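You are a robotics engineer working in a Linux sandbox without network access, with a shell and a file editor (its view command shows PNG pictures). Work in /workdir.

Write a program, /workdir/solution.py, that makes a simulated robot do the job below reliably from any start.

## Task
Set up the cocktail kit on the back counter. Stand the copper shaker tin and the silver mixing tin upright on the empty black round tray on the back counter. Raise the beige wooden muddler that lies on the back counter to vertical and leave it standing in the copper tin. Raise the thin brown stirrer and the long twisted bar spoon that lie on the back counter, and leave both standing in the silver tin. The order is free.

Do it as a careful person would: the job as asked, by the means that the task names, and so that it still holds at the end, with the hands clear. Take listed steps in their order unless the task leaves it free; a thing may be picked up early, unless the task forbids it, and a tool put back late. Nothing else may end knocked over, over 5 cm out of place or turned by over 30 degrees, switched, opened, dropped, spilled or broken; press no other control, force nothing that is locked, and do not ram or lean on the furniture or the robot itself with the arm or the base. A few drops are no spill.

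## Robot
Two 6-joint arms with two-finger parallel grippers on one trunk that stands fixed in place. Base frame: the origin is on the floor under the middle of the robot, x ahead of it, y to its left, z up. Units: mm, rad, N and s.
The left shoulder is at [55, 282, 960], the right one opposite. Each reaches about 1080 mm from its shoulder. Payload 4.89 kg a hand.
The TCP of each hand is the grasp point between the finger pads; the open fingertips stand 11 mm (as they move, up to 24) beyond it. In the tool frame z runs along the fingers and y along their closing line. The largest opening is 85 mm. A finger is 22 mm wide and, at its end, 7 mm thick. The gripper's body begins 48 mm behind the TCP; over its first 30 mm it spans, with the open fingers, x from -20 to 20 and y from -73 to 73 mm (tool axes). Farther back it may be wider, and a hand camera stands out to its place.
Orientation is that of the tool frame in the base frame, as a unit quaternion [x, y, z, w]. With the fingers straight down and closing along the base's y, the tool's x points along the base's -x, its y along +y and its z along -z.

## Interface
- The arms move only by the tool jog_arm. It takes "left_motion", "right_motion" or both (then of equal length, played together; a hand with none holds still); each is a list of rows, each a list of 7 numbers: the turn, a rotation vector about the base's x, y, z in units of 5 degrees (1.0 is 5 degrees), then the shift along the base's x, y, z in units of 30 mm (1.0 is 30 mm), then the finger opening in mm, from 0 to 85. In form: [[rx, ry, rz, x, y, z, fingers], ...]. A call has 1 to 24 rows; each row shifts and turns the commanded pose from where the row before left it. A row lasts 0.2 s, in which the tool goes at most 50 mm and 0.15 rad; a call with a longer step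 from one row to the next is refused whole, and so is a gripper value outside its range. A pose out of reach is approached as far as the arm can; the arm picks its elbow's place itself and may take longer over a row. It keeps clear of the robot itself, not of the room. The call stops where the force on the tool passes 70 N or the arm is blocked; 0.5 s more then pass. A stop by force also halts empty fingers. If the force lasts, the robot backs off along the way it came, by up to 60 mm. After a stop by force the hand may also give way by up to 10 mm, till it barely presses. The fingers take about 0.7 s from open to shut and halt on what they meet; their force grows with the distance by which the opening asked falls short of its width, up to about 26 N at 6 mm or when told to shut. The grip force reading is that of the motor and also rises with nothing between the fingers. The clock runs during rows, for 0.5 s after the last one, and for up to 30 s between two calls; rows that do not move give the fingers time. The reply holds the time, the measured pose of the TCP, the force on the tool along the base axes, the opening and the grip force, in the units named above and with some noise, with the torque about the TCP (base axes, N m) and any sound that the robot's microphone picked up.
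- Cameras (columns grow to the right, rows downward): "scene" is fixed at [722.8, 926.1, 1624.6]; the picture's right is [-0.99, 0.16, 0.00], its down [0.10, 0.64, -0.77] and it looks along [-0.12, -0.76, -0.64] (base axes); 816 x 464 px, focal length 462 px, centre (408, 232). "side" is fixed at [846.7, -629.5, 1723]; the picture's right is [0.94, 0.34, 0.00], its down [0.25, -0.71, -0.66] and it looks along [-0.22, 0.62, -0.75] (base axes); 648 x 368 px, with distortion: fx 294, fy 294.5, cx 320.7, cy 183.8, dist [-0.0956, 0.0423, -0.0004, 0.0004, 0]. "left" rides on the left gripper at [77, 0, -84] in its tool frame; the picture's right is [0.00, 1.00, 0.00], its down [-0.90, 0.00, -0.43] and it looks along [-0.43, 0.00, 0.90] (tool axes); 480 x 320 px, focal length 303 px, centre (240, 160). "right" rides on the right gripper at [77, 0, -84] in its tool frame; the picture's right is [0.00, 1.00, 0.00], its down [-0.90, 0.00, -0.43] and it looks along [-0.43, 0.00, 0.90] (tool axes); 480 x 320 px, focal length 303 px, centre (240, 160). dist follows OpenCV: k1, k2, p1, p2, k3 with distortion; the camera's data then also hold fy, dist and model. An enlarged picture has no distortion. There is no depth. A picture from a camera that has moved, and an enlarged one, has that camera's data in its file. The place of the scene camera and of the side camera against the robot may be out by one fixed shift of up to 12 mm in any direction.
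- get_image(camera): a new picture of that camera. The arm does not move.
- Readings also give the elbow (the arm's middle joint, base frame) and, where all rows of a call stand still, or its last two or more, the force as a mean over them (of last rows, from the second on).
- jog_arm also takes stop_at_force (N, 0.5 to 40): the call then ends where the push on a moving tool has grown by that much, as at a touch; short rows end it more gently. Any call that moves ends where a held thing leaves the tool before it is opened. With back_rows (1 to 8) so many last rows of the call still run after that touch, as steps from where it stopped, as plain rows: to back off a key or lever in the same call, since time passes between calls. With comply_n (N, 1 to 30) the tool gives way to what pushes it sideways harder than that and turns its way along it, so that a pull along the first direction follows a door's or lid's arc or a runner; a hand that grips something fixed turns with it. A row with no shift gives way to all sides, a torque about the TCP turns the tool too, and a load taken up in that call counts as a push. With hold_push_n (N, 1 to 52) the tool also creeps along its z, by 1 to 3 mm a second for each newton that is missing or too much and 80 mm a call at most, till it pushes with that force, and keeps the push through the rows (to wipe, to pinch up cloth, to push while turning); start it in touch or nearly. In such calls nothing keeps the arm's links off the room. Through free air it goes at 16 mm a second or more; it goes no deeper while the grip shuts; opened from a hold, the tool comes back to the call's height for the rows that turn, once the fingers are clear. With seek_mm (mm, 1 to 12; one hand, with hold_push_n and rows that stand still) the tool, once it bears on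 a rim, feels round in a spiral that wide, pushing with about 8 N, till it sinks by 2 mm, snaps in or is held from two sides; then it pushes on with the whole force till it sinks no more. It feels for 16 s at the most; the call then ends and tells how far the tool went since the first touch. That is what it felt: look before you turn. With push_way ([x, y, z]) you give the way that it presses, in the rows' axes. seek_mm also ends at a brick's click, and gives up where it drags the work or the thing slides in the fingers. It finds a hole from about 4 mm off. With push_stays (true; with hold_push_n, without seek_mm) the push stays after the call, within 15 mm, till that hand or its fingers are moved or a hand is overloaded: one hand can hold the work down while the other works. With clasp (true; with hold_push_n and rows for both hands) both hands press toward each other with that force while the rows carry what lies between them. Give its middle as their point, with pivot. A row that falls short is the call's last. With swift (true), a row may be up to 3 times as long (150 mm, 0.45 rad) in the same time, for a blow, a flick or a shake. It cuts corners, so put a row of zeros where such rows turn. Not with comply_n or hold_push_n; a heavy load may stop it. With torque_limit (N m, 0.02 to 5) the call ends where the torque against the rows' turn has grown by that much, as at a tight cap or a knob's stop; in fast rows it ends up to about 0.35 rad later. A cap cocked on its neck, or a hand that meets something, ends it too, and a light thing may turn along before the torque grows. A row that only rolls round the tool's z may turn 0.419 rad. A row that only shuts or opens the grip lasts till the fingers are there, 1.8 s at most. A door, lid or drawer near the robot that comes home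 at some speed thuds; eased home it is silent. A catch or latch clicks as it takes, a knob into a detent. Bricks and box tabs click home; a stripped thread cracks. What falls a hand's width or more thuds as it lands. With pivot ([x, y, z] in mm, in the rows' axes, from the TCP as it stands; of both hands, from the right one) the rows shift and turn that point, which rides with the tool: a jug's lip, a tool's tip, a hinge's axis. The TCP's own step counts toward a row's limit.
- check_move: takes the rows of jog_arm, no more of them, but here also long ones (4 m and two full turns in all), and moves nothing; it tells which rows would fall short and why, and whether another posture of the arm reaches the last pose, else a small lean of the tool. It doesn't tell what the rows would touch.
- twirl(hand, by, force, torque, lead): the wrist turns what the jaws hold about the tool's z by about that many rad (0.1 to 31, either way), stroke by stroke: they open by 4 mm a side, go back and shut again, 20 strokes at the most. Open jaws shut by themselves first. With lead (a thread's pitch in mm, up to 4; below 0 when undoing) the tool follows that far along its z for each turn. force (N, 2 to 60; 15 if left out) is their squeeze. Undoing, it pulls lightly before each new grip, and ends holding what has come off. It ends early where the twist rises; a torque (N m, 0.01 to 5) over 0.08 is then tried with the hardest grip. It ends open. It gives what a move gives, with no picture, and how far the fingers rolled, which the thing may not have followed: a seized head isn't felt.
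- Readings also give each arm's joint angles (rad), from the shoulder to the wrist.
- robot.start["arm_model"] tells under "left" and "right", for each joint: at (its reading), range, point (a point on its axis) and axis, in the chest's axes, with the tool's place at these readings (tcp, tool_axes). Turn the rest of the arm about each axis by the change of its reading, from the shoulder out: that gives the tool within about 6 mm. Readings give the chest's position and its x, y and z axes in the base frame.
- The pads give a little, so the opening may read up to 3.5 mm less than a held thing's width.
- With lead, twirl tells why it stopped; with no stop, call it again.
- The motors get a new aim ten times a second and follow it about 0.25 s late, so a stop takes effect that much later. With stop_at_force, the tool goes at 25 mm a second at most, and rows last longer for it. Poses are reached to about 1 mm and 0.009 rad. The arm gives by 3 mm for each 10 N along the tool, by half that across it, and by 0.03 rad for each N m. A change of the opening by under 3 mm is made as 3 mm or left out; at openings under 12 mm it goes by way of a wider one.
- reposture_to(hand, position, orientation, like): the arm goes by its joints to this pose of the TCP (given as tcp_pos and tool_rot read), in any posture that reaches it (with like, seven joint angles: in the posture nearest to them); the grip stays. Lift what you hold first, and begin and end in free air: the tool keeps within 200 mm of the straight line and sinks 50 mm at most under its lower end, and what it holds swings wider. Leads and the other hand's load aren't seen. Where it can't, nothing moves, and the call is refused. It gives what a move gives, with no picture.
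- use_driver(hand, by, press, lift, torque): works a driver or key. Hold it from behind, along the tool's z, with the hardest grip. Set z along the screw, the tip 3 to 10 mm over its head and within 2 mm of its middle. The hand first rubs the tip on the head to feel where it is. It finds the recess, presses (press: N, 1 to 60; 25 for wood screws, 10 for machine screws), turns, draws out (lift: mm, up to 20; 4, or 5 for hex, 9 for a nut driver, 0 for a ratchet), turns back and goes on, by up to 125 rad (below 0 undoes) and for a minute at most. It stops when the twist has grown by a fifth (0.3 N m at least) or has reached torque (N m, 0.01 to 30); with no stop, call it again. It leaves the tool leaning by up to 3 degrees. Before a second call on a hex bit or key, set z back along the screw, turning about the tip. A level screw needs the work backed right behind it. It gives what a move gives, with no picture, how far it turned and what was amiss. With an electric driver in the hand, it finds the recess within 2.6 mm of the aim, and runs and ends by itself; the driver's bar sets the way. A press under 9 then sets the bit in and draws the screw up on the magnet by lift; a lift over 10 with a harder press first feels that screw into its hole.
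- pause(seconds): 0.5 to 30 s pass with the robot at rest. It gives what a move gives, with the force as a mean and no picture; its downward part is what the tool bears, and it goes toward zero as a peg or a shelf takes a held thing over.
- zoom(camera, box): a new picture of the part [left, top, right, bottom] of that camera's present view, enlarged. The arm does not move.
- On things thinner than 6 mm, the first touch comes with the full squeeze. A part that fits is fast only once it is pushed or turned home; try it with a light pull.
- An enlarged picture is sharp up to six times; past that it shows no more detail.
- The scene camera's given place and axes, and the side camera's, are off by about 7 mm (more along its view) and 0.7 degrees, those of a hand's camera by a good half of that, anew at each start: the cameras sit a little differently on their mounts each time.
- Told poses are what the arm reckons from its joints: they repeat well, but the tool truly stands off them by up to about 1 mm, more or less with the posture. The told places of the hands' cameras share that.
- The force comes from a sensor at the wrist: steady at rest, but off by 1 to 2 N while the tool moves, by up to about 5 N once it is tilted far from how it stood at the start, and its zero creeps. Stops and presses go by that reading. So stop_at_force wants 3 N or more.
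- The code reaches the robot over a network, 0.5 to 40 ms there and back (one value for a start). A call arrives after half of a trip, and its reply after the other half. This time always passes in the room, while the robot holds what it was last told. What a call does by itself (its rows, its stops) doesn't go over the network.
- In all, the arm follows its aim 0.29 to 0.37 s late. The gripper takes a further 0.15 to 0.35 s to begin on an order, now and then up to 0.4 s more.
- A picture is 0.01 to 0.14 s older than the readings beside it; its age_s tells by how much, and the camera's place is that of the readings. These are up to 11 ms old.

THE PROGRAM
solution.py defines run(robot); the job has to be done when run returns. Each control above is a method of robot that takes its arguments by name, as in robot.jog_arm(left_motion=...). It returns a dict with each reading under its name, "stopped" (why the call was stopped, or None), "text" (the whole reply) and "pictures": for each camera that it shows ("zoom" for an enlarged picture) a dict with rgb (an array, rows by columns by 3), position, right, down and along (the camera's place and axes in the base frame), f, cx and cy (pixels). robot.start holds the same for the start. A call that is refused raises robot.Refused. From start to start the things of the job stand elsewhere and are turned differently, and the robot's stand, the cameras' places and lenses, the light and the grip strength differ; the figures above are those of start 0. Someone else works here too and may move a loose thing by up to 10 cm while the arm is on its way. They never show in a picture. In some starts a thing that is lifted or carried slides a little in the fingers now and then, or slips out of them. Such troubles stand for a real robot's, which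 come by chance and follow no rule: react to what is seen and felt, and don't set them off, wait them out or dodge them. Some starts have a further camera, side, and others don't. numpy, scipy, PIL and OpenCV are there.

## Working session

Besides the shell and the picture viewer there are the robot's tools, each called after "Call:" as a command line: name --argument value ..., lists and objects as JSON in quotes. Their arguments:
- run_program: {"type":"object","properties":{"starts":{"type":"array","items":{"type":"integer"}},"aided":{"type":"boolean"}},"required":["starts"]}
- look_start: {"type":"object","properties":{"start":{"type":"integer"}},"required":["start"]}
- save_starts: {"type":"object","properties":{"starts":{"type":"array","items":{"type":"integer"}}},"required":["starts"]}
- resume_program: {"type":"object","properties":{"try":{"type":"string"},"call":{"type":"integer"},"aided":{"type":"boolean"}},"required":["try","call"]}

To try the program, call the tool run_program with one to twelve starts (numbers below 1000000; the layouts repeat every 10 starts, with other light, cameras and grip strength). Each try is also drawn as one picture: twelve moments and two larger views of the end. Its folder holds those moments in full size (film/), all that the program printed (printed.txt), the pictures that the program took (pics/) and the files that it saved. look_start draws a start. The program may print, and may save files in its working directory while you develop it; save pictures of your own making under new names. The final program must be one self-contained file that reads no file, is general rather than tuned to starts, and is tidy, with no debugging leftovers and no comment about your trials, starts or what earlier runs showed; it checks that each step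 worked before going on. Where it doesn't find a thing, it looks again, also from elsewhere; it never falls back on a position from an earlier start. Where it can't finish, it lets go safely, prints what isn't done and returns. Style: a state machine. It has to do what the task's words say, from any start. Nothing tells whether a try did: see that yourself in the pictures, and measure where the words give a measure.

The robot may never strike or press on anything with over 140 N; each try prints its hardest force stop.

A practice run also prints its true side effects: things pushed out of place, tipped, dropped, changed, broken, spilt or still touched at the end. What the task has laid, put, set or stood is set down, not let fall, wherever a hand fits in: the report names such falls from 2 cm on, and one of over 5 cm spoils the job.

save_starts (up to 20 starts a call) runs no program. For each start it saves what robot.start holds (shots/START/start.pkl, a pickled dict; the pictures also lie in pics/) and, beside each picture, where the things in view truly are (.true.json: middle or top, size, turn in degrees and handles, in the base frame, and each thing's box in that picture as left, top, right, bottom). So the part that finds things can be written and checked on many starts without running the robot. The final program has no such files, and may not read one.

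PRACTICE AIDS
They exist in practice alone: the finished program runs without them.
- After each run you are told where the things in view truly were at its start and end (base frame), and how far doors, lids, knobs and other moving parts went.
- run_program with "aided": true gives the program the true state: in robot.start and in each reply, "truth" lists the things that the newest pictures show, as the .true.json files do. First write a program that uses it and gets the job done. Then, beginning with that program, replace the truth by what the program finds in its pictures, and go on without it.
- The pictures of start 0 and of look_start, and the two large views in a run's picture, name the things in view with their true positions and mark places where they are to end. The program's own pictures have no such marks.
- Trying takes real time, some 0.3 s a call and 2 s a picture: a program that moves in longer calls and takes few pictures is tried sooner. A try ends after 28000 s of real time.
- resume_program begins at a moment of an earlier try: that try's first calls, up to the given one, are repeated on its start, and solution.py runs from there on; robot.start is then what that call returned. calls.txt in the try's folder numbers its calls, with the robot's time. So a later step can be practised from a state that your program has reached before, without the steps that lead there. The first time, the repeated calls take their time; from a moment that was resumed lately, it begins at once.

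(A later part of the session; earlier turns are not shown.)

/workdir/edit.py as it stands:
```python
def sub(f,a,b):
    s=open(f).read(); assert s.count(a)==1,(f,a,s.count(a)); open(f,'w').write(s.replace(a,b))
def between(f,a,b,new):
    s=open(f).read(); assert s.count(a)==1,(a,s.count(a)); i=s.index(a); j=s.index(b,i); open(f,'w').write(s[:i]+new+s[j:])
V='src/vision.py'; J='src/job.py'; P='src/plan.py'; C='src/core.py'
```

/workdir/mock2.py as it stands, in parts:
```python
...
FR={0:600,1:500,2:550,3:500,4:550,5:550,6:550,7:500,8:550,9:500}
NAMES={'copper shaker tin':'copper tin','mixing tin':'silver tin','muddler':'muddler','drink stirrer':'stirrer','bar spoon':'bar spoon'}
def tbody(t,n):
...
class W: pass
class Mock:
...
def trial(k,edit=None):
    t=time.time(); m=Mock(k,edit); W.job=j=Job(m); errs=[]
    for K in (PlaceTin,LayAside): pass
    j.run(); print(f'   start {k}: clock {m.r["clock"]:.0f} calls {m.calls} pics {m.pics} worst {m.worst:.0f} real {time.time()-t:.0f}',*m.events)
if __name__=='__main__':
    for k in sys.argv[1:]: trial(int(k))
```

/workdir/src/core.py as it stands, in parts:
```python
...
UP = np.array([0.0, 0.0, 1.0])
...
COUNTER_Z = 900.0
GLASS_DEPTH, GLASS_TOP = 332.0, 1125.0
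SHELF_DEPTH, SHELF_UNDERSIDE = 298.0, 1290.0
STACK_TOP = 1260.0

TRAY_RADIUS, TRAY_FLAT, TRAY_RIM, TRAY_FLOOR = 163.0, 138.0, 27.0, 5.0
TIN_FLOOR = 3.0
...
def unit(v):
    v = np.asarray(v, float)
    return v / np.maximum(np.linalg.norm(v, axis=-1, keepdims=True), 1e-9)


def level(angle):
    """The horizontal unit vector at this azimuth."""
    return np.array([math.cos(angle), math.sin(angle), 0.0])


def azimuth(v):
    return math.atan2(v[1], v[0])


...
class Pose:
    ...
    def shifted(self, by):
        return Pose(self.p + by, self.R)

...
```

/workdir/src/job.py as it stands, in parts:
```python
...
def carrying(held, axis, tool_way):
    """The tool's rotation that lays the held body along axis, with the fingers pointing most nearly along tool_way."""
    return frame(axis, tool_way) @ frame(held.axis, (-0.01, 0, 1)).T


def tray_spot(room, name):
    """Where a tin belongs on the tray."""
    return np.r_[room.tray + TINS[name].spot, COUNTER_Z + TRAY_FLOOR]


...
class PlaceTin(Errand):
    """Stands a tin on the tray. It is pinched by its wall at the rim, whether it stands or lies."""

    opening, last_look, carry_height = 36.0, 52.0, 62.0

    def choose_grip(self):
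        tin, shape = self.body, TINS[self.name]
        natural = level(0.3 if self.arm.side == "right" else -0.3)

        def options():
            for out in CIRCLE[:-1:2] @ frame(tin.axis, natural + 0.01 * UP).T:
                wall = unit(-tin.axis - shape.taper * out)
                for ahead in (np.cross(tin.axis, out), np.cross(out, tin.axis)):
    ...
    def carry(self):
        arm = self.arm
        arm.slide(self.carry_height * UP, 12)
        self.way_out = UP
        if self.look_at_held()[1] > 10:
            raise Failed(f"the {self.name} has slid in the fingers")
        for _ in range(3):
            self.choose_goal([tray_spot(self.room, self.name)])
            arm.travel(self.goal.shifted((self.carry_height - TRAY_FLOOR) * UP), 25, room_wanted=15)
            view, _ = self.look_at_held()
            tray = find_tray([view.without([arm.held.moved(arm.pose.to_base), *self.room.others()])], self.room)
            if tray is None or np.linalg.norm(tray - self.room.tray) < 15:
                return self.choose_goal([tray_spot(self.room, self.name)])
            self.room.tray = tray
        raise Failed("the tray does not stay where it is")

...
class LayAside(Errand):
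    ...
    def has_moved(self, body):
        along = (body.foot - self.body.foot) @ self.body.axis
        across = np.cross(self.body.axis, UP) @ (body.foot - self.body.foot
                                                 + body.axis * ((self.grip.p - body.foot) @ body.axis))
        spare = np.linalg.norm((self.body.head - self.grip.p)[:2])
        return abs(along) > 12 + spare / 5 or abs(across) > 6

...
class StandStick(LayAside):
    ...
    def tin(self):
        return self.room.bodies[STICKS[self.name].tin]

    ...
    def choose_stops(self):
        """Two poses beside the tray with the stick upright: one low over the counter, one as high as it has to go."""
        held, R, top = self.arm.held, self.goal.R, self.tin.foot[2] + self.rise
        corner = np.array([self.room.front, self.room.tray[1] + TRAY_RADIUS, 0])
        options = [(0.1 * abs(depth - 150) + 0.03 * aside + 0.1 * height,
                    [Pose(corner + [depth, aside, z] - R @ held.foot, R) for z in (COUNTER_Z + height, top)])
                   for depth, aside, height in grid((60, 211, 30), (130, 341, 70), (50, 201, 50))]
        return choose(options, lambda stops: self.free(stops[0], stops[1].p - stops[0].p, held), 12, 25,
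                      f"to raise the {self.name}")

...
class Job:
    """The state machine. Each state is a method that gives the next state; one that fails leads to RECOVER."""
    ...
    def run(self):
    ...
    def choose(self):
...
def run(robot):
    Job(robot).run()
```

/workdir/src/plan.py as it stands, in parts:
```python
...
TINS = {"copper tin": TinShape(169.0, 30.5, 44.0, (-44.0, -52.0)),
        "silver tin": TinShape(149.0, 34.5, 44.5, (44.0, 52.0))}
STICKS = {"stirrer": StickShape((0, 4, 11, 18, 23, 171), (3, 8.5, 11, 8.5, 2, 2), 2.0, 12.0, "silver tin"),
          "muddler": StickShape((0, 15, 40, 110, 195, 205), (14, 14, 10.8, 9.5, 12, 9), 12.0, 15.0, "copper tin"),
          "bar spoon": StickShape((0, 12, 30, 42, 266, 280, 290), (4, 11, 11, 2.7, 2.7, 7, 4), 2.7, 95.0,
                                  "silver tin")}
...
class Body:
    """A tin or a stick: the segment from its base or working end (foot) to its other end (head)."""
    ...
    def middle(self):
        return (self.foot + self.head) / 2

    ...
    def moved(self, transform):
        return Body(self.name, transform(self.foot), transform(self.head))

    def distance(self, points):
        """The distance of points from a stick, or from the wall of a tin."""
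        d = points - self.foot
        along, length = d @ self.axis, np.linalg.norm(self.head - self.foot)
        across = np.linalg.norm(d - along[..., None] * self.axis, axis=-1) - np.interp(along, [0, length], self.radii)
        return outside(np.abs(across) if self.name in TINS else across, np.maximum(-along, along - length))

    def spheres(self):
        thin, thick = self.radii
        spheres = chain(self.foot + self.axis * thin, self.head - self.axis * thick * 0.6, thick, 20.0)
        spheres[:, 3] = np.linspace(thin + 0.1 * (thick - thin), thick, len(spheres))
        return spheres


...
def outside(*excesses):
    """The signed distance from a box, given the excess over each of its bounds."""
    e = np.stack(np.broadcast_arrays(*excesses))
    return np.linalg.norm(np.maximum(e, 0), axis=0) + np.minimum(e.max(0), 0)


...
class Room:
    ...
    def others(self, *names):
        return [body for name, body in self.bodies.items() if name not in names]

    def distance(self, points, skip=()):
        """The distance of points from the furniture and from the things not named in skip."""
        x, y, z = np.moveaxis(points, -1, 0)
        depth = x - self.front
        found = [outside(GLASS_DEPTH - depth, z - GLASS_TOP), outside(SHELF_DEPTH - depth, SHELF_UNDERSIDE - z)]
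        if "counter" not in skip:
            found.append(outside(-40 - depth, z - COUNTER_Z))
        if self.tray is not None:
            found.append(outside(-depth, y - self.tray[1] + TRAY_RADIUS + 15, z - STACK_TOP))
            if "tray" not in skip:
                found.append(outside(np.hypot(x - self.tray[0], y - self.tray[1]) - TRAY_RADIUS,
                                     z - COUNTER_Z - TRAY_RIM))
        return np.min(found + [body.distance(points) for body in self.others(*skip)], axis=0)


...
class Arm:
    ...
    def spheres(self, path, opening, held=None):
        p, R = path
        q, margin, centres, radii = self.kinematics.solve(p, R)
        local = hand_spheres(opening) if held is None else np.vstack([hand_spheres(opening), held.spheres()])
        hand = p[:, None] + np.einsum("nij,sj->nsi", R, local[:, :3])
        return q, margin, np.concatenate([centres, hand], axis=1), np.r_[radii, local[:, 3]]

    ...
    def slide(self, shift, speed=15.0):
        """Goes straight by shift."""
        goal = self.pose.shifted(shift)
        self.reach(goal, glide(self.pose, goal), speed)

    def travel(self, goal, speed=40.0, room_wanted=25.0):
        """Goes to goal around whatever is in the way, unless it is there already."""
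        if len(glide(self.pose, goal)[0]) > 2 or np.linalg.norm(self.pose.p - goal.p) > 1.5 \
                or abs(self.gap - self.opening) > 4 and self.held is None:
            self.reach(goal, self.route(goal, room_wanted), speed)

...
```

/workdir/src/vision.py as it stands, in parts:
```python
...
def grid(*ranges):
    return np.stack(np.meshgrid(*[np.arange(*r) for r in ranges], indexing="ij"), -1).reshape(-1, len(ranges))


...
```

View /workdir/v/a.png

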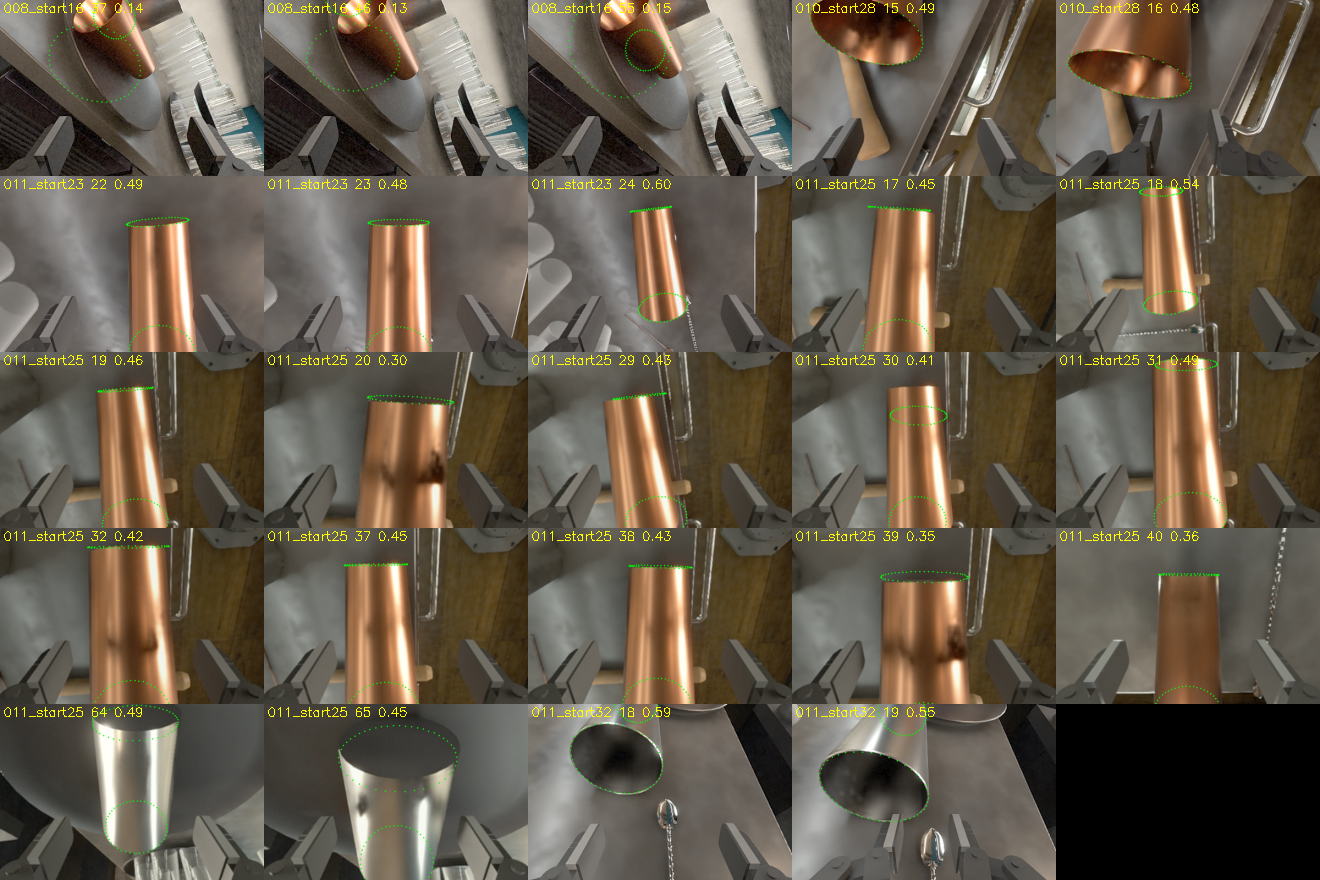

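```bash
cd /workdir; python3 - <<'E'
from edit import *
sub(J,"abs(along) > 12 + spare / 5 or abs(across) > 6","abs(along) > 12 + spare / 5 or abs(across) > 6 + self.girth / 25")
sub(C,'STACK_TOP = 1260.0\n','STACK_TOP = 1260.0\nPLATE_FRONT, PLATE_TOP = 180.0, 815.0    # of the plate that the arms stand on\n')
sub(P,'''        found = [outside(GLASS_DEPTH - depth, z - GLASS_TOP), outside(SHELF_DEPTH - depth, SHELF_UNDERSIDE - z)]
''','''        found = [outside(GLASS_DEPTH - depth, z - GLASS_TOP), outside(SHELF_DEPTH - depth, SHELF_UNDERSIDE - z),
                 outside(x - PLATE_FRONT, z - PLATE_TOP)]
''')
sub(J,'''    opening, last_look, carry_height = 36.0, 52.0, 62.0
''','''    opening, last_look = 36.0, 52.0
    leeway = 26.0    # how high the tin is carried over the counter, and over the tray's rim
''')
sub(J,'''        arm.slide(self.carry_height * UP, 12)
''','''        arm.slide((self.leeway + 4) * UP, 10)
''')
sub(J,'''            arm.travel(self.goal.shifted((self.carry_height - TRAY_FLOOR) * UP), 25, room_wanted=15)
''','''            arm.travel(self.goal.shifted((TRAY_RIM - TRAY_FLOOR + self.leeway) * UP), 25, room_wanted=22)
''')
between(J,'''        held, R, top = self.arm.held, self.goal.R''','''        return choose(options, lambda stops''','''        held, top = self.arm.held, self.tin.foot[2] + self.rise
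        corner = np.array([self.room.front, self.room.tray[1] + TRAY_RADIUS, 0])
        options = []
        for heading in (-0.5, -0.2, -0.8):
            R = carrying(held, UP + 0.1 * level(heading), level(heading))
            options += [(10 * abs(heading + 0.5) + 0.1 * abs(depth - 150) + 0.03 * aside + 0.1 * height,
                         [Pose(corner + [depth, aside, z] - R @ held.foot, R) for z in (COUNTER_Z + height, top)])
                        for depth, aside, height in grid((60, 211, 30), (130, 341, 70), (50, 201, 50))]
''')
E
cat > fuzz.py <<'E'
import sys,io,contextlib
from mock2 import *
def free_spot(room,b,margin=2):
    s=b.spheres(); skip=(b.name,'counter','tray')
    return (room.distance(s[:,:3],skip)-s[:,3]).min()>margin and s[:,0].min()>room.front+10
def place_tins(room,rng,jitter):
    for n in TINS: room.bodies.pop(n)
    who=list(TINS)[rng.integers(2)]
    for n in sorted(TINS,key=lambda n:n==who):
        while True:
            p=tray_spot(room,n)+(np.r_[rng.uniform(-100,100,2),0] if jitter and n==who else 0)
            b=Body(n,p,p+TINS[n].height*UP)
            if np.linalg.norm(p[:2]-room.tray)<TRAY_FLAT-TINS[n].foot-6 and all(np.linalg.norm(o.foot-p)>95 for o in room.others() if o.name in TINS): break
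        room.bodies[n]=b
def stand(room,n):
    t=room.bodies[STICKS[n].tin]; f=t.foot+[-22*.88,22*.48,3]; ax=unit(t.head+np.array([.88,-.48,0])*(42-STICKS[n].radius)-f)
    room.bodies[n]=Body(n,f,f+ax*STICKS[n].length)
def case(kind,seed):
    rng=np.random.default_rng(seed); done=set(); note=[]
    def edit(room):
        if kind=='fallen':
            n=list(TINS)[rng.integers(2)]; S=TINS[n]
            if n=='silver tin': p=tray_spot(room,'copper tin'); room.bodies['copper tin']=Body('copper tin',p,p+169*UP); done.add('copper tin')
            while True:
                c=np.array([room.front+rng.uniform(40,290),room.tray[1]+rng.uniform(-60,560),0]); ax=unit(level(rng.uniform(0,6.28))+S.taper*UP)
                d=[np.linalg.norm((c+k*ax*S.height/2)[:2]-room.tray) for k in(-1,0,1)]
                if not(max(d)<125 or min(d)>185): continue
                f=c-ax*S.height/2; f[2]=900+S.foot+5*(max(d)<125); b=Body(n,f,f+ax*S.height)
                if free_spot(room,b,-3): break
            room.bodies[n]=b
        elif kind=='movedtin':
            n=list(TINS)[rng.integers(2)]; o=room.bodies[n]
            while True:
                sh=level(rng.uniform(0,6.28))*rng.uniform(50,100); b=o.moved(lambda p:p+sh)
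                if free_spot(room,b,1) and np.linalg.norm(b.foot[:2]-room.tray)>200 and b.foot[0]>room.front+30: break
            room.bodies[n]=b
        else:
            place_tins(room,rng,kind=='tray'); done.update(TINS); b=room.bodies['silver tin']
            if kind=='stick':
                n=list(STICKS)[rng.integers(3)]; S=STICKS[n]
                for m in STICKS:
                    if m==n: break
                    stand(room,m); done.add(m)
                while True:
                    c=np.array([room.front+rng.uniform(30,320),room.tray[1]+rng.uniform(-60,800),0]); ax=level(rng.uniform(0,6.28))
                    d=[np.linalg.norm((c+k*ax*S.length/2)[:2]-room.tray) for k in np.linspace(-1,1,7)]
                    if not(max(d)<137 or min(d)>150): continue
                    c[2]=900+S.radius+5*(max(d)<137); b=Body(n,c-ax*S.length/2,c+ax*S.length/2)
                    if min(o.distance(b.spheres()[:,:3]).min() for o in room.others(n))>S.radius+3 and b.spheres()[:,0].max()<room.front+400: break
                room.bodies[n]=b
            if kind=='order':
                for m in rng.permutation(list(STICKS))[:rng.integers(1,3)]: stand(room,str(m)); done.add(str(m)); note.append(str(m))
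        note.append(f'{b.name[:3]} depth {b.middle[0]-room.front:.0f} y {b.middle[1]:.0f} fromtray {(b.middle[:2]-room.tray).round()} yaw {azimuth(b.axis):.2f}')
    m=Mock(seed%10,edit); W.job=j=Job(m); j.set_down_well|=done; out=io.StringIO()
    with contextlib.redirect_stdout(out):
        try: j.run()
        except AssertionError as e: print('ASSERT',e)
    L=out.getvalue().strip().split('\n')
    return L,note,m
if __name__=='__main__':
    kind=sys.argv[1]; a,b=map(int,sys.argv[2:4]); bad=0
    for seed in range(a,b):
        L,note,m=case(kind,seed)
        if len(L)>1 or 'set up' not in L[-1] or m.worst<0 or any(float(e.split('@')[1])>18 for e in m.events):
            bad+='set up' not in L[-1]; print(seed,*note,'|',L[0][:70] if len(L)>1 else '',len(L),L[-1],f'worst {m.worst:.0f}',*m.events[:7],flush=True)
    print(kind,'failed',bad,'of',b-a)
E
export OMP_NUM_THREADS=1; (timeout 560 python3 fuzz.py tray 0 40 > /tmp/a.txt 2>&1; timeout 200 python3 fuzz.py order 0 20 >> /tmp/a.txt 2>&1) & (timeout 560 python3 fuzz.py movedtin 0 50 > /tmp/b.txt 2>&1); wait; cat /tmp/a.txt /tmp/b.txt
```

```text
1 sil depth 180 y -299 fromtray [44. 52.] yaw 0.00 | CARRY: there is no room to put the muddler into the copper tin 9 Not done: muddler. worst 3 sti@1 mud@0 mud@0 mud@0 mud@0 mud@0 mud@0
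21 sil depth 180 y -299 fromtray [44. 52.] yaw 0.00 | CARRY: there is no room to put the muddler into the copper tin 9 Not done: muddler. worst 3 sti@1 mud@0 mud@0 mud@0 mud@0 mud@0 mud@0
tray failed 2 of 40
order failed 0 of 20
movedtin failed 0 of 50
```

```bash
cd /workdir && cat build.sh && wc -l src/*.py
```

```text
#!/bin/bash
# build.sh [dev | fault PT PS SEED]
cd /workdir; cat src/core.py src/plan.py src/vision.py src/job.py > solution.py
[ -n "$1" ] && cat src/devtail.py >> solution.py
[ "$1" = fault ] && { echo "PT, PS, SEED = $2, $3, $4" >> solution.py; cat src/faulttail.py >> solution.py; }
python3 -m py_compile solution.py && wc -l solution.py
  176 src/core.py
   44 src/devtail.py
   24 src/exp1.py
   21 src/exp2.py
   17 src/exphead.py
   26 src/faulttail.py
  600 src/job.py
  349 src/plan.py
  171 src/proto.py
  474 src/vision.py
 1902 total
```

```bash
cd /workdir && cat src/core.py src/plan.py
```

```text
import copy
import math
from collections import Counter
from contextlib import contextmanager
from dataclasses import dataclass, field
from enum import Enum, auto

import cv2
import numpy as np
from scipy import ndimage
from scipy.spatial.distance import cdist
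from scipy.spatial.transform import Rotation

UP = np.array([0.0, 0.0, 1.0])
CIRCLE = np.array([[math.cos(a), math.sin(a), 0.0] for a in np.linspace(0, math.tau, 49)])

# The room, in mm. Depths are counted from the counter's front edge, which is measured.
COUNTER_Z = 900.0
GLASS_DEPTH, GLASS_TOP = 332.0, 1125.0
SHELF_DEPTH, SHELF_UNDERSIDE = 298.0, 1290.0
STACK_TOP = 1260.0
PLATE_FRONT, PLATE_TOP = 180.0, 815.0    # of the plate that the arms stand on

TRAY_RADIUS, TRAY_FLAT, TRAY_RIM, TRAY_FLOOR = 163.0, 138.0, 27.0, 5.0
TIN_FLOOR = 3.0

# The hand cameras: their place in the tool frame, and the angle between their view and the fingers.
CAMERA_PLACE, CAMERA_TILT = np.array([77.0, 0.0, -84.0]), 0.444

# The fingers: their widest opening, and the gap below which they hold nothing.
OPEN, EMPTY_GAP = 85.0, 1.5


# ---------------------------------------------------------------- geometry

def unit(v):
    v = np.asarray(v, float)
    return v / np.maximum(np.linalg.norm(v, axis=-1, keepdims=True), 1e-9)


def level(angle):
    """The horizontal unit vector at this azimuth."""
    return np.array([math.cos(angle), math.sin(angle), 0.0])


def azimuth(v):
    return math.atan2(v[1], v[0])


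def turn(axis, angle):
    return Rotation.from_rotvec(unit(axis) * angle).as_matrix()


def frame(z, x):
    """The rotation whose z axis is z and whose x axis is nearest to x."""
    z = unit(z)
    x = unit(np.asarray(x, float) - z * np.dot(x, z))
    return np.stack([x, np.cross(z, x), z], axis=1)


def pointing(heading, pitch):
    """The tool pointing along heading and pitch below level, its camera on the under side."""
    h = level(heading)
    return frame(h * math.cos(pitch) - UP * math.sin(pitch), -h * math.sin(pitch) - UP * math.cos(pitch))


@dataclass
class Pose:
    p: np.ndarray
    R: np.ndarray

    def shifted(self, by):
        return Pose(self.p + by, self.R)

    def to_base(self, local):
        return self.p + np.asarray(local) @ self.R.T

    def to_local(self, point):
        return (np.asarray(point) - self.p) @ self.R


def overlooking(x, y, heading=0.0):
    """A pose high over the counter from which the hand's camera sees its whole depth."""
    return Pose(np.array([x, y, COUNTER_Z + 340]), pointing(heading, 1.36))


def watching(target, heading, distance, height):
    """The pose whose camera looks at target along heading, from this distance and this height over it."""
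    R = pointing(heading, math.atan2(height, distance) + CAMERA_TILT - 0.16)
    return Pose(target - distance * level(heading) + height * UP - R @ CAMERA_PLACE, R)


def fingertip(gap):
    """How far the fingertips stand beyond the TCP at this opening."""
    return math.sqrt(57.15 ** 2 - (gap / 2 - 5.5) ** 2) - 32.9


def chain(a, b, radius, spacing=None):
    """Spheres (x, y, z, radius) in a row from a to b."""
    n = 2 + int(np.linalg.norm(np.subtract(b, a)) / (spacing or max(radius, 12.0)))
    return np.c_[np.linspace(a, b, n), np.full(n, radius)]


def finger_spheres(gap):
    """Both fingers with their linkages as spheres in the tool frame."""
    tip, half = fingertip(gap), gap / 2
    parts = [chain([x, half + 3.5, tip - 4], [x, half + 3.5, tip - 32], 4.5, 10) for x in (-6.5, 6.5)]
    parts += [chain([x, half + 7.7, tip - 45], [x, 13, -72], 8.5, 20) for x in (-11.5, 11.5)]
    parts += [[[0, half + 8, tip - 18, 7]], chain([0, half + 11, tip - 33], [0, 53 + 0.1 * gap, -62 - 0.28 * gap], 11, 22)]
    finger = np.vstack(parts)
    return np.vstack([finger, finger * [1, -1, 1, 1]])


def hand_spheres(gap):
    """The fingers, gripper body and camera as spheres in the tool frame."""
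    return np.vstack([finger_spheres(gap), chain([0, 0, -116], [0, 0, -260], 41, 30),
                      chain([80, -10, -93], [80, 10, -93], 22), chain([0, -20, -69], [0, 20, -69], 21),
                      [[52, 0, -108, 14], [-43, 0, -86, 19], [-43, 0, -106, 19]]])


# ---------------------------------------------------------------- the arms

class Kinematics:
    """One arm, elbow up. The left arm is solved as the mirror image of the right one."""

    def __init__(self, side, start):
        model = start["arm_model"][side]
        point, lateral = np.array(model["point"]), np.array(model["axis"][1])

        def span(a, b):
            return float(np.linalg.norm(np.cross(b - a, lateral)))

        self.mirror = np.array([1.0, -1.0 if side == "left" else 1.0, 1.0])
        self.base = (point[0] + start["chest position"]) * self.mirror
        self.upper, self.fore = span(point[1], point[3]), span(point[3], point[4])
        self.offset = abs(float((point[5] - point[0]) @ lateral))
        self.wrist = abs(float((point[6] - point[5]) @ model["axis"][5]))
        self.tool = abs(float((model["tcp"] - point[5]) @ model["axis"][6]))
        self.limits = np.delete(np.array(model["range"]), 2, axis=0)
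        self.limits[2, 0] = 0.35
        self.limits[4] = 0.35, math.pi - 0.35

    def solve(self, p, R):
        """Joint angles, their least margin to a limit, and the links as spheres, for many poses."""
        p, x, z = p * self.mirror - self.base, R[:, :, 0] * self.mirror, R[:, :, 2] * self.mirror
        centre = p - self.tool * z
        reach = np.maximum(np.hypot(centre[:, 0], centre[:, 1]), self.offset + 1)
        pan = np.arctan2(centre[:, 1], centre[:, 0]) - np.arcsin(self.offset / reach)
        out = np.stack([np.cos(pan), np.sin(pan), 0 * pan], axis=1)
        lateral = np.cross(UP, out)
        link = unit(np.cross(z, lateral))
        wrist = centre - self.wrist * link - self.offset * lateral
        r, h = (wrist * out).sum(1), wrist[:, 2]
        bend = np.arccos(np.clip((r * r + h * h - self.upper ** 2 - self.fore ** 2)
                                 / (2 * self.upper * self.fore), -1, 1))
        lift = np.arctan2(r, h) - np.arctan2(self.fore * np.sin(bend), self.upper + self.fore * np.cos(bend))
        dip = (np.arctan2(-link[:, 2], (link * out).sum(1)) + 1.5 * math.pi) % math.tau - 1.5 * math.pi
        swing = np.arccos(np.clip((z * lateral).sum(1), -1, 1))
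        roll = np.arctan2((np.cross(-link, x) * z).sum(1), -(link * x).sum(1))
        q = np.stack([pan, lift, bend, lift + bend - dip, swing, roll], axis=1)
        margin = np.minimum(q - self.limits[:, 0], self.limits[:, 1] - q).min(1)

        elbow = self.upper * (np.sin(lift)[:, None] * out + np.cos(lift)[:, None] * UP)
        links = [(elbow - 10 * lateral, elbow + 150 * lateral, 62, 4), (elbow, wrist, 48, 9),
                 (wrist - 20 * lateral, wrist + self.offset * lateral, 46, 5),
                 (centre - (self.wrist + 22) * link, centre, 44, 4),
                 (0.3 * elbow + 138 * lateral, elbow + 138 * lateral, 58, 6)]
        centres = np.concatenate([np.linspace(a, b, n, axis=1) for a, b, _, n in links], axis=1)
        radii = np.concatenate([np.full(n, float(radius)) for _, _, radius, n in links])
        return q, margin, (centres + self.base) * self.mirror, radii

    def orientation(self, q):
        """The tool's rotation for many sets of joint angles."""
        angles = np.stack([q[:, 0], q[:, 1] + q[:, 2] - q[:, 3], math.pi / 2 - q[:, 4]], axis=1)
        R = Rotation.from_euler("ZYX", angles) * Rotation.from_euler("Z", -q[:, 5])
        return self.mirror[:, None] * (R.as_matrix() * [-1, 1, -1]) * self.mirror


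# ---------------------------------------------------------------- the things

@dataclass(frozen=True)
class TinShape:
    height: float
    foot: float      # radius at the base
    mouth: float     # radius at the rim
    spot: tuple      # where it is to stand, from the middle of the tray

    @property
    def taper(self):
        return (self.mouth - self.foot) / self.height

    def radius(self, height):
        return self.foot + self.taper * height


@dataclass(frozen=True)
class StickShape:
    stations: tuple    # distances from the working end ...
    widths: tuple      # ... and the half width at each
    radius: float      # of the shaft; wider parts of a thin stick are flat
    overhang: float    # how far from its upper end it is gripped
    tin: str

    @property
    def length(self):
        return self.stations[-1]

    @property
    def thin(self):
        return self.radius < 5


TINS = {"copper tin": TinShape(169.0, 30.5, 44.0, (-44.0, -52.0)),
        "silver tin": TinShape(149.0, 34.5, 44.5, (44.0, 52.0))}
STICKS = {"stirrer": StickShape((0, 4, 11, 18, 23, 171), (3, 8.5, 11, 8.5, 2, 2), 2.0, 12.0, "silver tin"),
          "muddler": StickShape((0, 15, 40, 110, 195, 205), (14, 14, 10.8, 9.5, 12, 9), 12.0, 15.0, "copper tin"),
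          "bar spoon": StickShape((0, 12, 30, 42, 266, 280, 290), (4, 11, 11, 2.7, 2.7, 7, 4), 2.7, 95.0,
                                  "silver tin")}


@dataclass
class Body:
    """A tin or a stick: the segment from its base or working end (foot) to its other end (head)."""
    name: str
    foot: np.ndarray
    head: np.ndarray

    @property
    def axis(self):
        return unit(self.head - self.foot)

    @property
    def middle(self):
        return (self.foot + self.head) / 2

    @property
    def radii(self):
        if self.name in TINS:
            return TINS[self.name].foot, TINS[self.name].mouth
        return (max(STICKS[self.name].radius + 2, 6.0),) * 2

    @property
    def standing(self):
        return self.axis[2] > 0.7

    def moved(self, transform):
        return Body(self.name, transform(self.foot), transform(self.head))

    def distance(self, points):
        """The distance of points from a stick, or from the wall of a tin."""
        d = points - self.foot
        along, length = d @ self.axis, np.linalg.norm(self.head - self.foot)
        across = np.linalg.norm(d - along[..., None] * self.axis, axis=-1) - np.interp(along, [0, length], self.radii)
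        return outside(np.abs(across) if self.name in TINS else across, np.maximum(-along, along - length))

    def spheres(self):
        thin, thick = self.radii
        spheres = chain(self.foot + self.axis * thin, self.head - self.axis * thick * 0.6, thick, 20.0)
        spheres[:, 3] = np.linspace(thin + 0.1 * (thick - thin), thick, len(spheres))
        return spheres


# ---------------------------------------------------------------- planning

def outside(*excesses):
    """The signed distance from a box, given the excess over each of its bounds."""
    e = np.stack(np.broadcast_arrays(*excesses))
    return np.linalg.norm(np.maximum(e, 0), axis=0) + np.minimum(e.max(0), 0)


@dataclass
class Room:
    """What is known of the counter and of what is on it."""
    front: float = 480.0
    tray: np.ndarray = None
    bodies: dict = field(default_factory=dict)

    def floor(self, places):
        """The height of what a thing would stand on at these places (x, y)."""
        if self.tray is None:
            return np.full(len(places), COUNTER_Z)
        return COUNTER_Z + TRAY_FLOOR * (np.linalg.norm(places - self.tray, axis=1) < TRAY_FLAT)

    def places(self, step, near=None, within=0.0):
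        """A grid of places (x, y) on the free part of the counter, or those of them near a point."""
        right_end = -600.0 if self.tray is None else self.tray[1] - TRAY_RADIUS
        places = grid((self.front + 5, self.front + GLASS_DEPTH - 10, step), (right_end, 800, step))
        return places if near is None else places[np.linalg.norm(places - near[:2], axis=1) < within]

    def others(self, *names):
        return [body for name, body in self.bodies.items() if name not in names]

    def distance(self, points, skip=()):
        """The distance of points from the furniture and from the things not named in skip."""
        x, y, z = np.moveaxis(points, -1, 0)
        depth = x - self.front
        found = [outside(GLASS_DEPTH - depth, z - GLASS_TOP), outside(SHELF_DEPTH - depth, SHELF_UNDERSIDE - z),
                 outside(x - PLATE_FRONT, z - PLATE_TOP)]
        if "counter" not in skip:
            found.append(outside(-40 - depth, z - COUNTER_Z))
        if self.tray is not None:
            found.append(outside(-depth, y - self.tray[1] + TRAY_RADIUS + 15, z - STACK_TOP))
            if "tray" not in skip:
                found.append(outside(np.hypot(x - self.tray[0], y - self.tray[1]) - TRAY_RADIUS,
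                                     z - COUNTER_Z - TRAY_RIM))
        return np.min(found + [body.distance(points) for body in self.others(*skip)], axis=0)


def glide(a, b):
    """Poses on the straight way from a to b, as arrays of positions and rotations."""
    spin = Rotation.from_matrix(b.R @ a.R.T).as_rotvec()
    t = np.linspace(0, 1, 2 + int(np.linalg.norm(b.p - a.p) / 8 + np.linalg.norm(spin) / 0.04))[:, None]
    return a.p + t * (b.p - a.p), Rotation.from_rotvec(t * spin).as_matrix() @ a.R


def stay(pose):
    """The path that is only this pose."""
    return pose.p[None], pose.R[None]


class Failed(Exception):
    """A step did not work out."""


@contextmanager
def if_possible():
    """Reports a failed step and goes on."""
    try:
        yield
    except Failed as failure:
        print(f"Left out: {failure}")


def choose(options, clearance, least, enough, purpose):
    """Of the (drawback, option) pairs, the option that best trades its drawback against its clearance."""
    best, best_merit = None, -math.inf
    for drawback, option in sorted(options, key=lambda pair: pair[0]):
        if enough - drawback <= best_merit:
            break
        free = min(clearance(option), enough)
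        if free >= least and free - drawback > best_merit:
            best, best_merit = option, free - drawback
    if best is None:
        raise Failed(f"there is no room {purpose}")
    return best


class Link:
    """The connection to the robot, with its newest readings."""

    def __init__(self, robot):
        self.robot = robot
        self.readings = dict(robot.start)

    def jog(self, side, rows, **options):
        try:
            reply = self.robot.jog_arm(**{f"{side}_motion": rows}, **options)
        except self.robot.Refused as refusal:
            raise Failed(f"a move was refused: {refusal}") from None
        self.readings.update(reply)
        return reply["stopped"]

    def picture(self, camera):
        return self.robot.get_image(camera=camera)["pictures"][camera]


class Arm:
    """Plans and makes the moves of one arm, looks with its camera, and knows what its hand holds."""

    def __init__(self, side, link, room):
        self.side, self.link, self.room = side, link, room
        self.kinematics = Kinematics(side, link.robot.start)
        self.other = None
        self.opening = OPEN
        self.held = None      # a Body in the tool frame
        self.camera_error = camera_error(View(link.robot.start["pictures"][side]), self.pose, self.gap)

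    @property
    def pose(self):
        readings = self.link.readings
        return Pose(np.array(readings[f"{self.side}_tcp_pos"], float),
                    Rotation.from_quat(readings[f"{self.side}_tool_rot"]).as_matrix())

    @property
    def gap(self):
        return self.link.readings[f"{self.side}_finger_gap"]

    @property
    def holding(self):
        return self.held is not None and self.gap > EMPTY_GAP

    @property
    def home(self):
        """A pose that overlooks this arm's end of the counter and is out of the other arm's way."""
        return overlooking(self.room.front - 20, 460.0 if self.side == "left" else -260.0)

    def view(self, picture):
        """A picture of this hand's camera, with the fingers and the other arm masked out."""
        hand, fingers = self.pose, finger_spheres(self.gap)
        _, _, centres, radii = self.other.spheres(stay(self.other.pose), self.other.gap)
        blockers = np.vstack([np.c_[hand.to_base(fingers[:, :3]), fingers[:, 3] + 2.5], np.c_[centres[0], radii + 3]])
        return View({**picture, "position": picture["position"] + hand.R @ self.camera_error}, blockers)

    def look(self):
        return self.view(self.link.picture(self.side))

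    def spheres(self, path, opening, held=None):
        p, R = path
        q, margin, centres, radii = self.kinematics.solve(p, R)
        local = hand_spheres(opening) if held is None else np.vstack([hand_spheres(opening), held.spheres()])
        hand = p[:, None] + np.einsum("nij,sj->nsi", R, local[:, :3])
        return q, margin, np.concatenate([centres, hand], axis=1), np.r_[radii, local[:, 3]]

    def clearance(self, path, opening, held=None, skip=(), beside=None):
        """The free room at each pose of a path, with the other hand at beside; far below zero if out of reach."""
        q, margin, centres, radii = self.spheres(path, opening, held)
        _, _, theirs, their_radii = self.other.spheres(stay(beside or self.other.pose), OPEN, self.other.held)
        apart = (cdist(centres.reshape(-1, 3), theirs[0]) - their_radii).min(1).reshape(centres.shape[:2])
        free = (np.minimum(self.room.distance(centres, skip), apart - 25) - radii).min(1)
        jump = np.r_[0, np.abs(np.diff(q, axis=0)).max(1)] > 0.5
        return np.where((margin < 0.02) | jump, -200 + 100 * np.minimum(margin, 0), free)

    def route(self, goal, room_wanted):
        """A short, low way to goal that keeps clear of everything, and keeps what is held over the counter."""
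        start = self.pose
        q = np.vstack([self.kinematics.solve(*stay(end))[0] for end in (start, goal)])
        free_start, free_goal = (self.clearance(stay(end), self.opening, self.held)[0] for end in (start, goal))
        if free_goal < 0:
            raise Failed(f"the {self.side} arm has no room at {goal.p.round()}")

        def path_through(vias):
            knots = np.array([np.r_[start.p, 0], *vias, np.r_[goal.p, 1]])
            weight = np.r_[1, 1, 1, 200 * np.abs(q[1] - q[0])[3:].max()]
            s = np.r_[0, np.cumsum(np.linalg.norm(np.diff(knots, axis=0) * weight, axis=1) + 1e-6)]
            at = np.linspace(0, s[-1], 2 + int(s[-1] / 14))
            points = np.stack([np.interp(at, s, column) for column in knots.T], axis=1)
            return (points[:, :3], self.kinematics.orientation(q[0] + points[:, 3:] * (q[1] - q[0]))), at

        def cost(vias):
            path, at = path_through(vias)
            needed = np.minimum(room_wanted, np.minimum(max(free_start, -20) + at / 8, free_goal + at[::-1] / 8) - 2)
            lack = max(float((needed - self.clearance(path, self.opening, self.held))[1:].max()), 0)
            risk = 0.0
            if self.held is not None:
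                x, _, z = (path[0] + path[1] @ self.held.middle).T
                inside = np.minimum(self.room.front + 100, np.minimum(x[0] + at / 4, x[-1] + at[::-1] / 4))
                risk = max((inside - x).max() - 5, 0) + max(z.max() - max(z[0], z[-1]) - 5, 0)
            return at[-1] + 60 * lack + 5 * risk, lack, risk

        random = np.random.default_rng(1)
        best, (best_cost, lack, risk) = [], cost([])
        for trial in range(400):
            if lack == 0 and (trial >= 150 or not best and risk == 0):
                break
            spread = np.array([90.0, 90.0, 90.0 * (trial % 2), 0.3])
            if best and trial % 3:
                vias = best + random.normal(size=(2, 4)) * spread * 0.25
            else:
                t = np.sort(random.random(2))[:, None]
                vias = np.c_[start.p + t * (goal.p - start.p), t] + random.normal(size=(2, 4)) * spread
            vias[:, 3] = np.sort(np.clip(vias[:, 3], 0, 1))
            if (new := cost(vias))[0] < best_cost:
                best, (best_cost, lack, risk) = list(vias), new
        if lack > 0.6 * room_wanted:
            raise Failed(f"the {self.side} arm finds no clear way to {goal.p.round()}")
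        return path_through(best)[0]

    def rows(self, path, speed):
        """The rows that follow a path at speed (mm a row); faster moves ease in and out."""
        here = self.pose
        p, R = np.vstack([here.p, path[0][1:]]), Rotation.from_matrix(np.concatenate([here.R[None], path[1][1:]]))
        spins = (R[1:] * R[:-1].inv()).as_rotvec()
        effort = np.maximum(np.linalg.norm(np.diff(p, axis=0), axis=1) / speed,
                            np.linalg.norm(spins, axis=1) / min(0.13, speed / 250))
        s = np.r_[0, np.cumsum(effort + 1e-9)]
        pace = np.ones(math.ceil(s[-1]))
        if speed > 10 and s[-1] > 2:
            pace = np.r_[1 / 3, 2 / 3, pace[2:], 2 / 3, 1 / 3]
        index = np.interp(np.r_[0, np.cumsum(pace)] / pace.sum() * s[-1], s, np.arange(len(s)))
        i = np.minimum(index.astype(int), len(s) - 2)
        part = (index - i)[:, None]
        points = p[i] + part * (p[i + 1] - p[i])
        turns = Rotation.from_rotvec(part * spins[i]) * R[i]
        steps = np.c_[np.degrees((turns[1:] * turns[:-1].inv()).as_rotvec()) / 5, np.diff(points, axis=0) / 30]
        return [[*map(float, step), self.opening] for step in steps]

    def follow(self, path, speed, **options):
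        """Moves along a path; gives the reason if the move was stopped."""
        rows, stopped = self.rows(path, speed), None
        size = math.ceil(len(rows) / math.ceil(len(rows) / 24))
        for first in range(0, len(rows), size):
            stopped = self.link.jog(self.side, rows[first:first + size], **options)
            if self.held is not None and not self.holding:
                raise Failed(f"the {self.held.name} slipped out of the fingers")
            if stopped:
                break
        return stopped

    def reach(self, goal, path, speed):
        stopped = self.follow(path, speed)
        if stopped or np.linalg.norm(self.pose.p - goal.p) > 8:
            raise Failed(f"the {self.side} arm did not get to {goal.p.round()}: {stopped}")

    def slide(self, shift, speed=15.0):
        """Goes straight by shift."""
        goal = self.pose.shifted(shift)
        self.reach(goal, glide(self.pose, goal), speed)

    def travel(self, goal, speed=40.0, room_wanted=25.0):
        """Goes to goal around whatever is in the way, unless it is there already."""
        if len(glide(self.pose, goal)[0]) > 2 or np.linalg.norm(self.pose.p - goal.p) > 1.5 \
                or abs(self.gap - self.opening) > 4 and self.held is None:
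            self.reach(goal, self.route(goal, room_wanted), speed)

    def feel(self, shift, slowly):
        """Goes straight by shift, creeping over its last part, until something is touched; tells whether it was."""
        end = self.pose.shifted(shift)
        if np.linalg.norm(shift) > slowly + 1:
            if self.follow(glide(self.pose, end.shifted(-slowly * unit(shift))), 8.0, stop_at_force=4.5):
                return True
        return slowly > 0 and bool(self.follow(glide(self.pose, end), 1.2, stop_at_force=3.0))

    def fingers(self, opening):
        self.opening = float(opening)
        self.link.jog(self.side, [[0.0] * 6 + [self.opening]] * 3)
```

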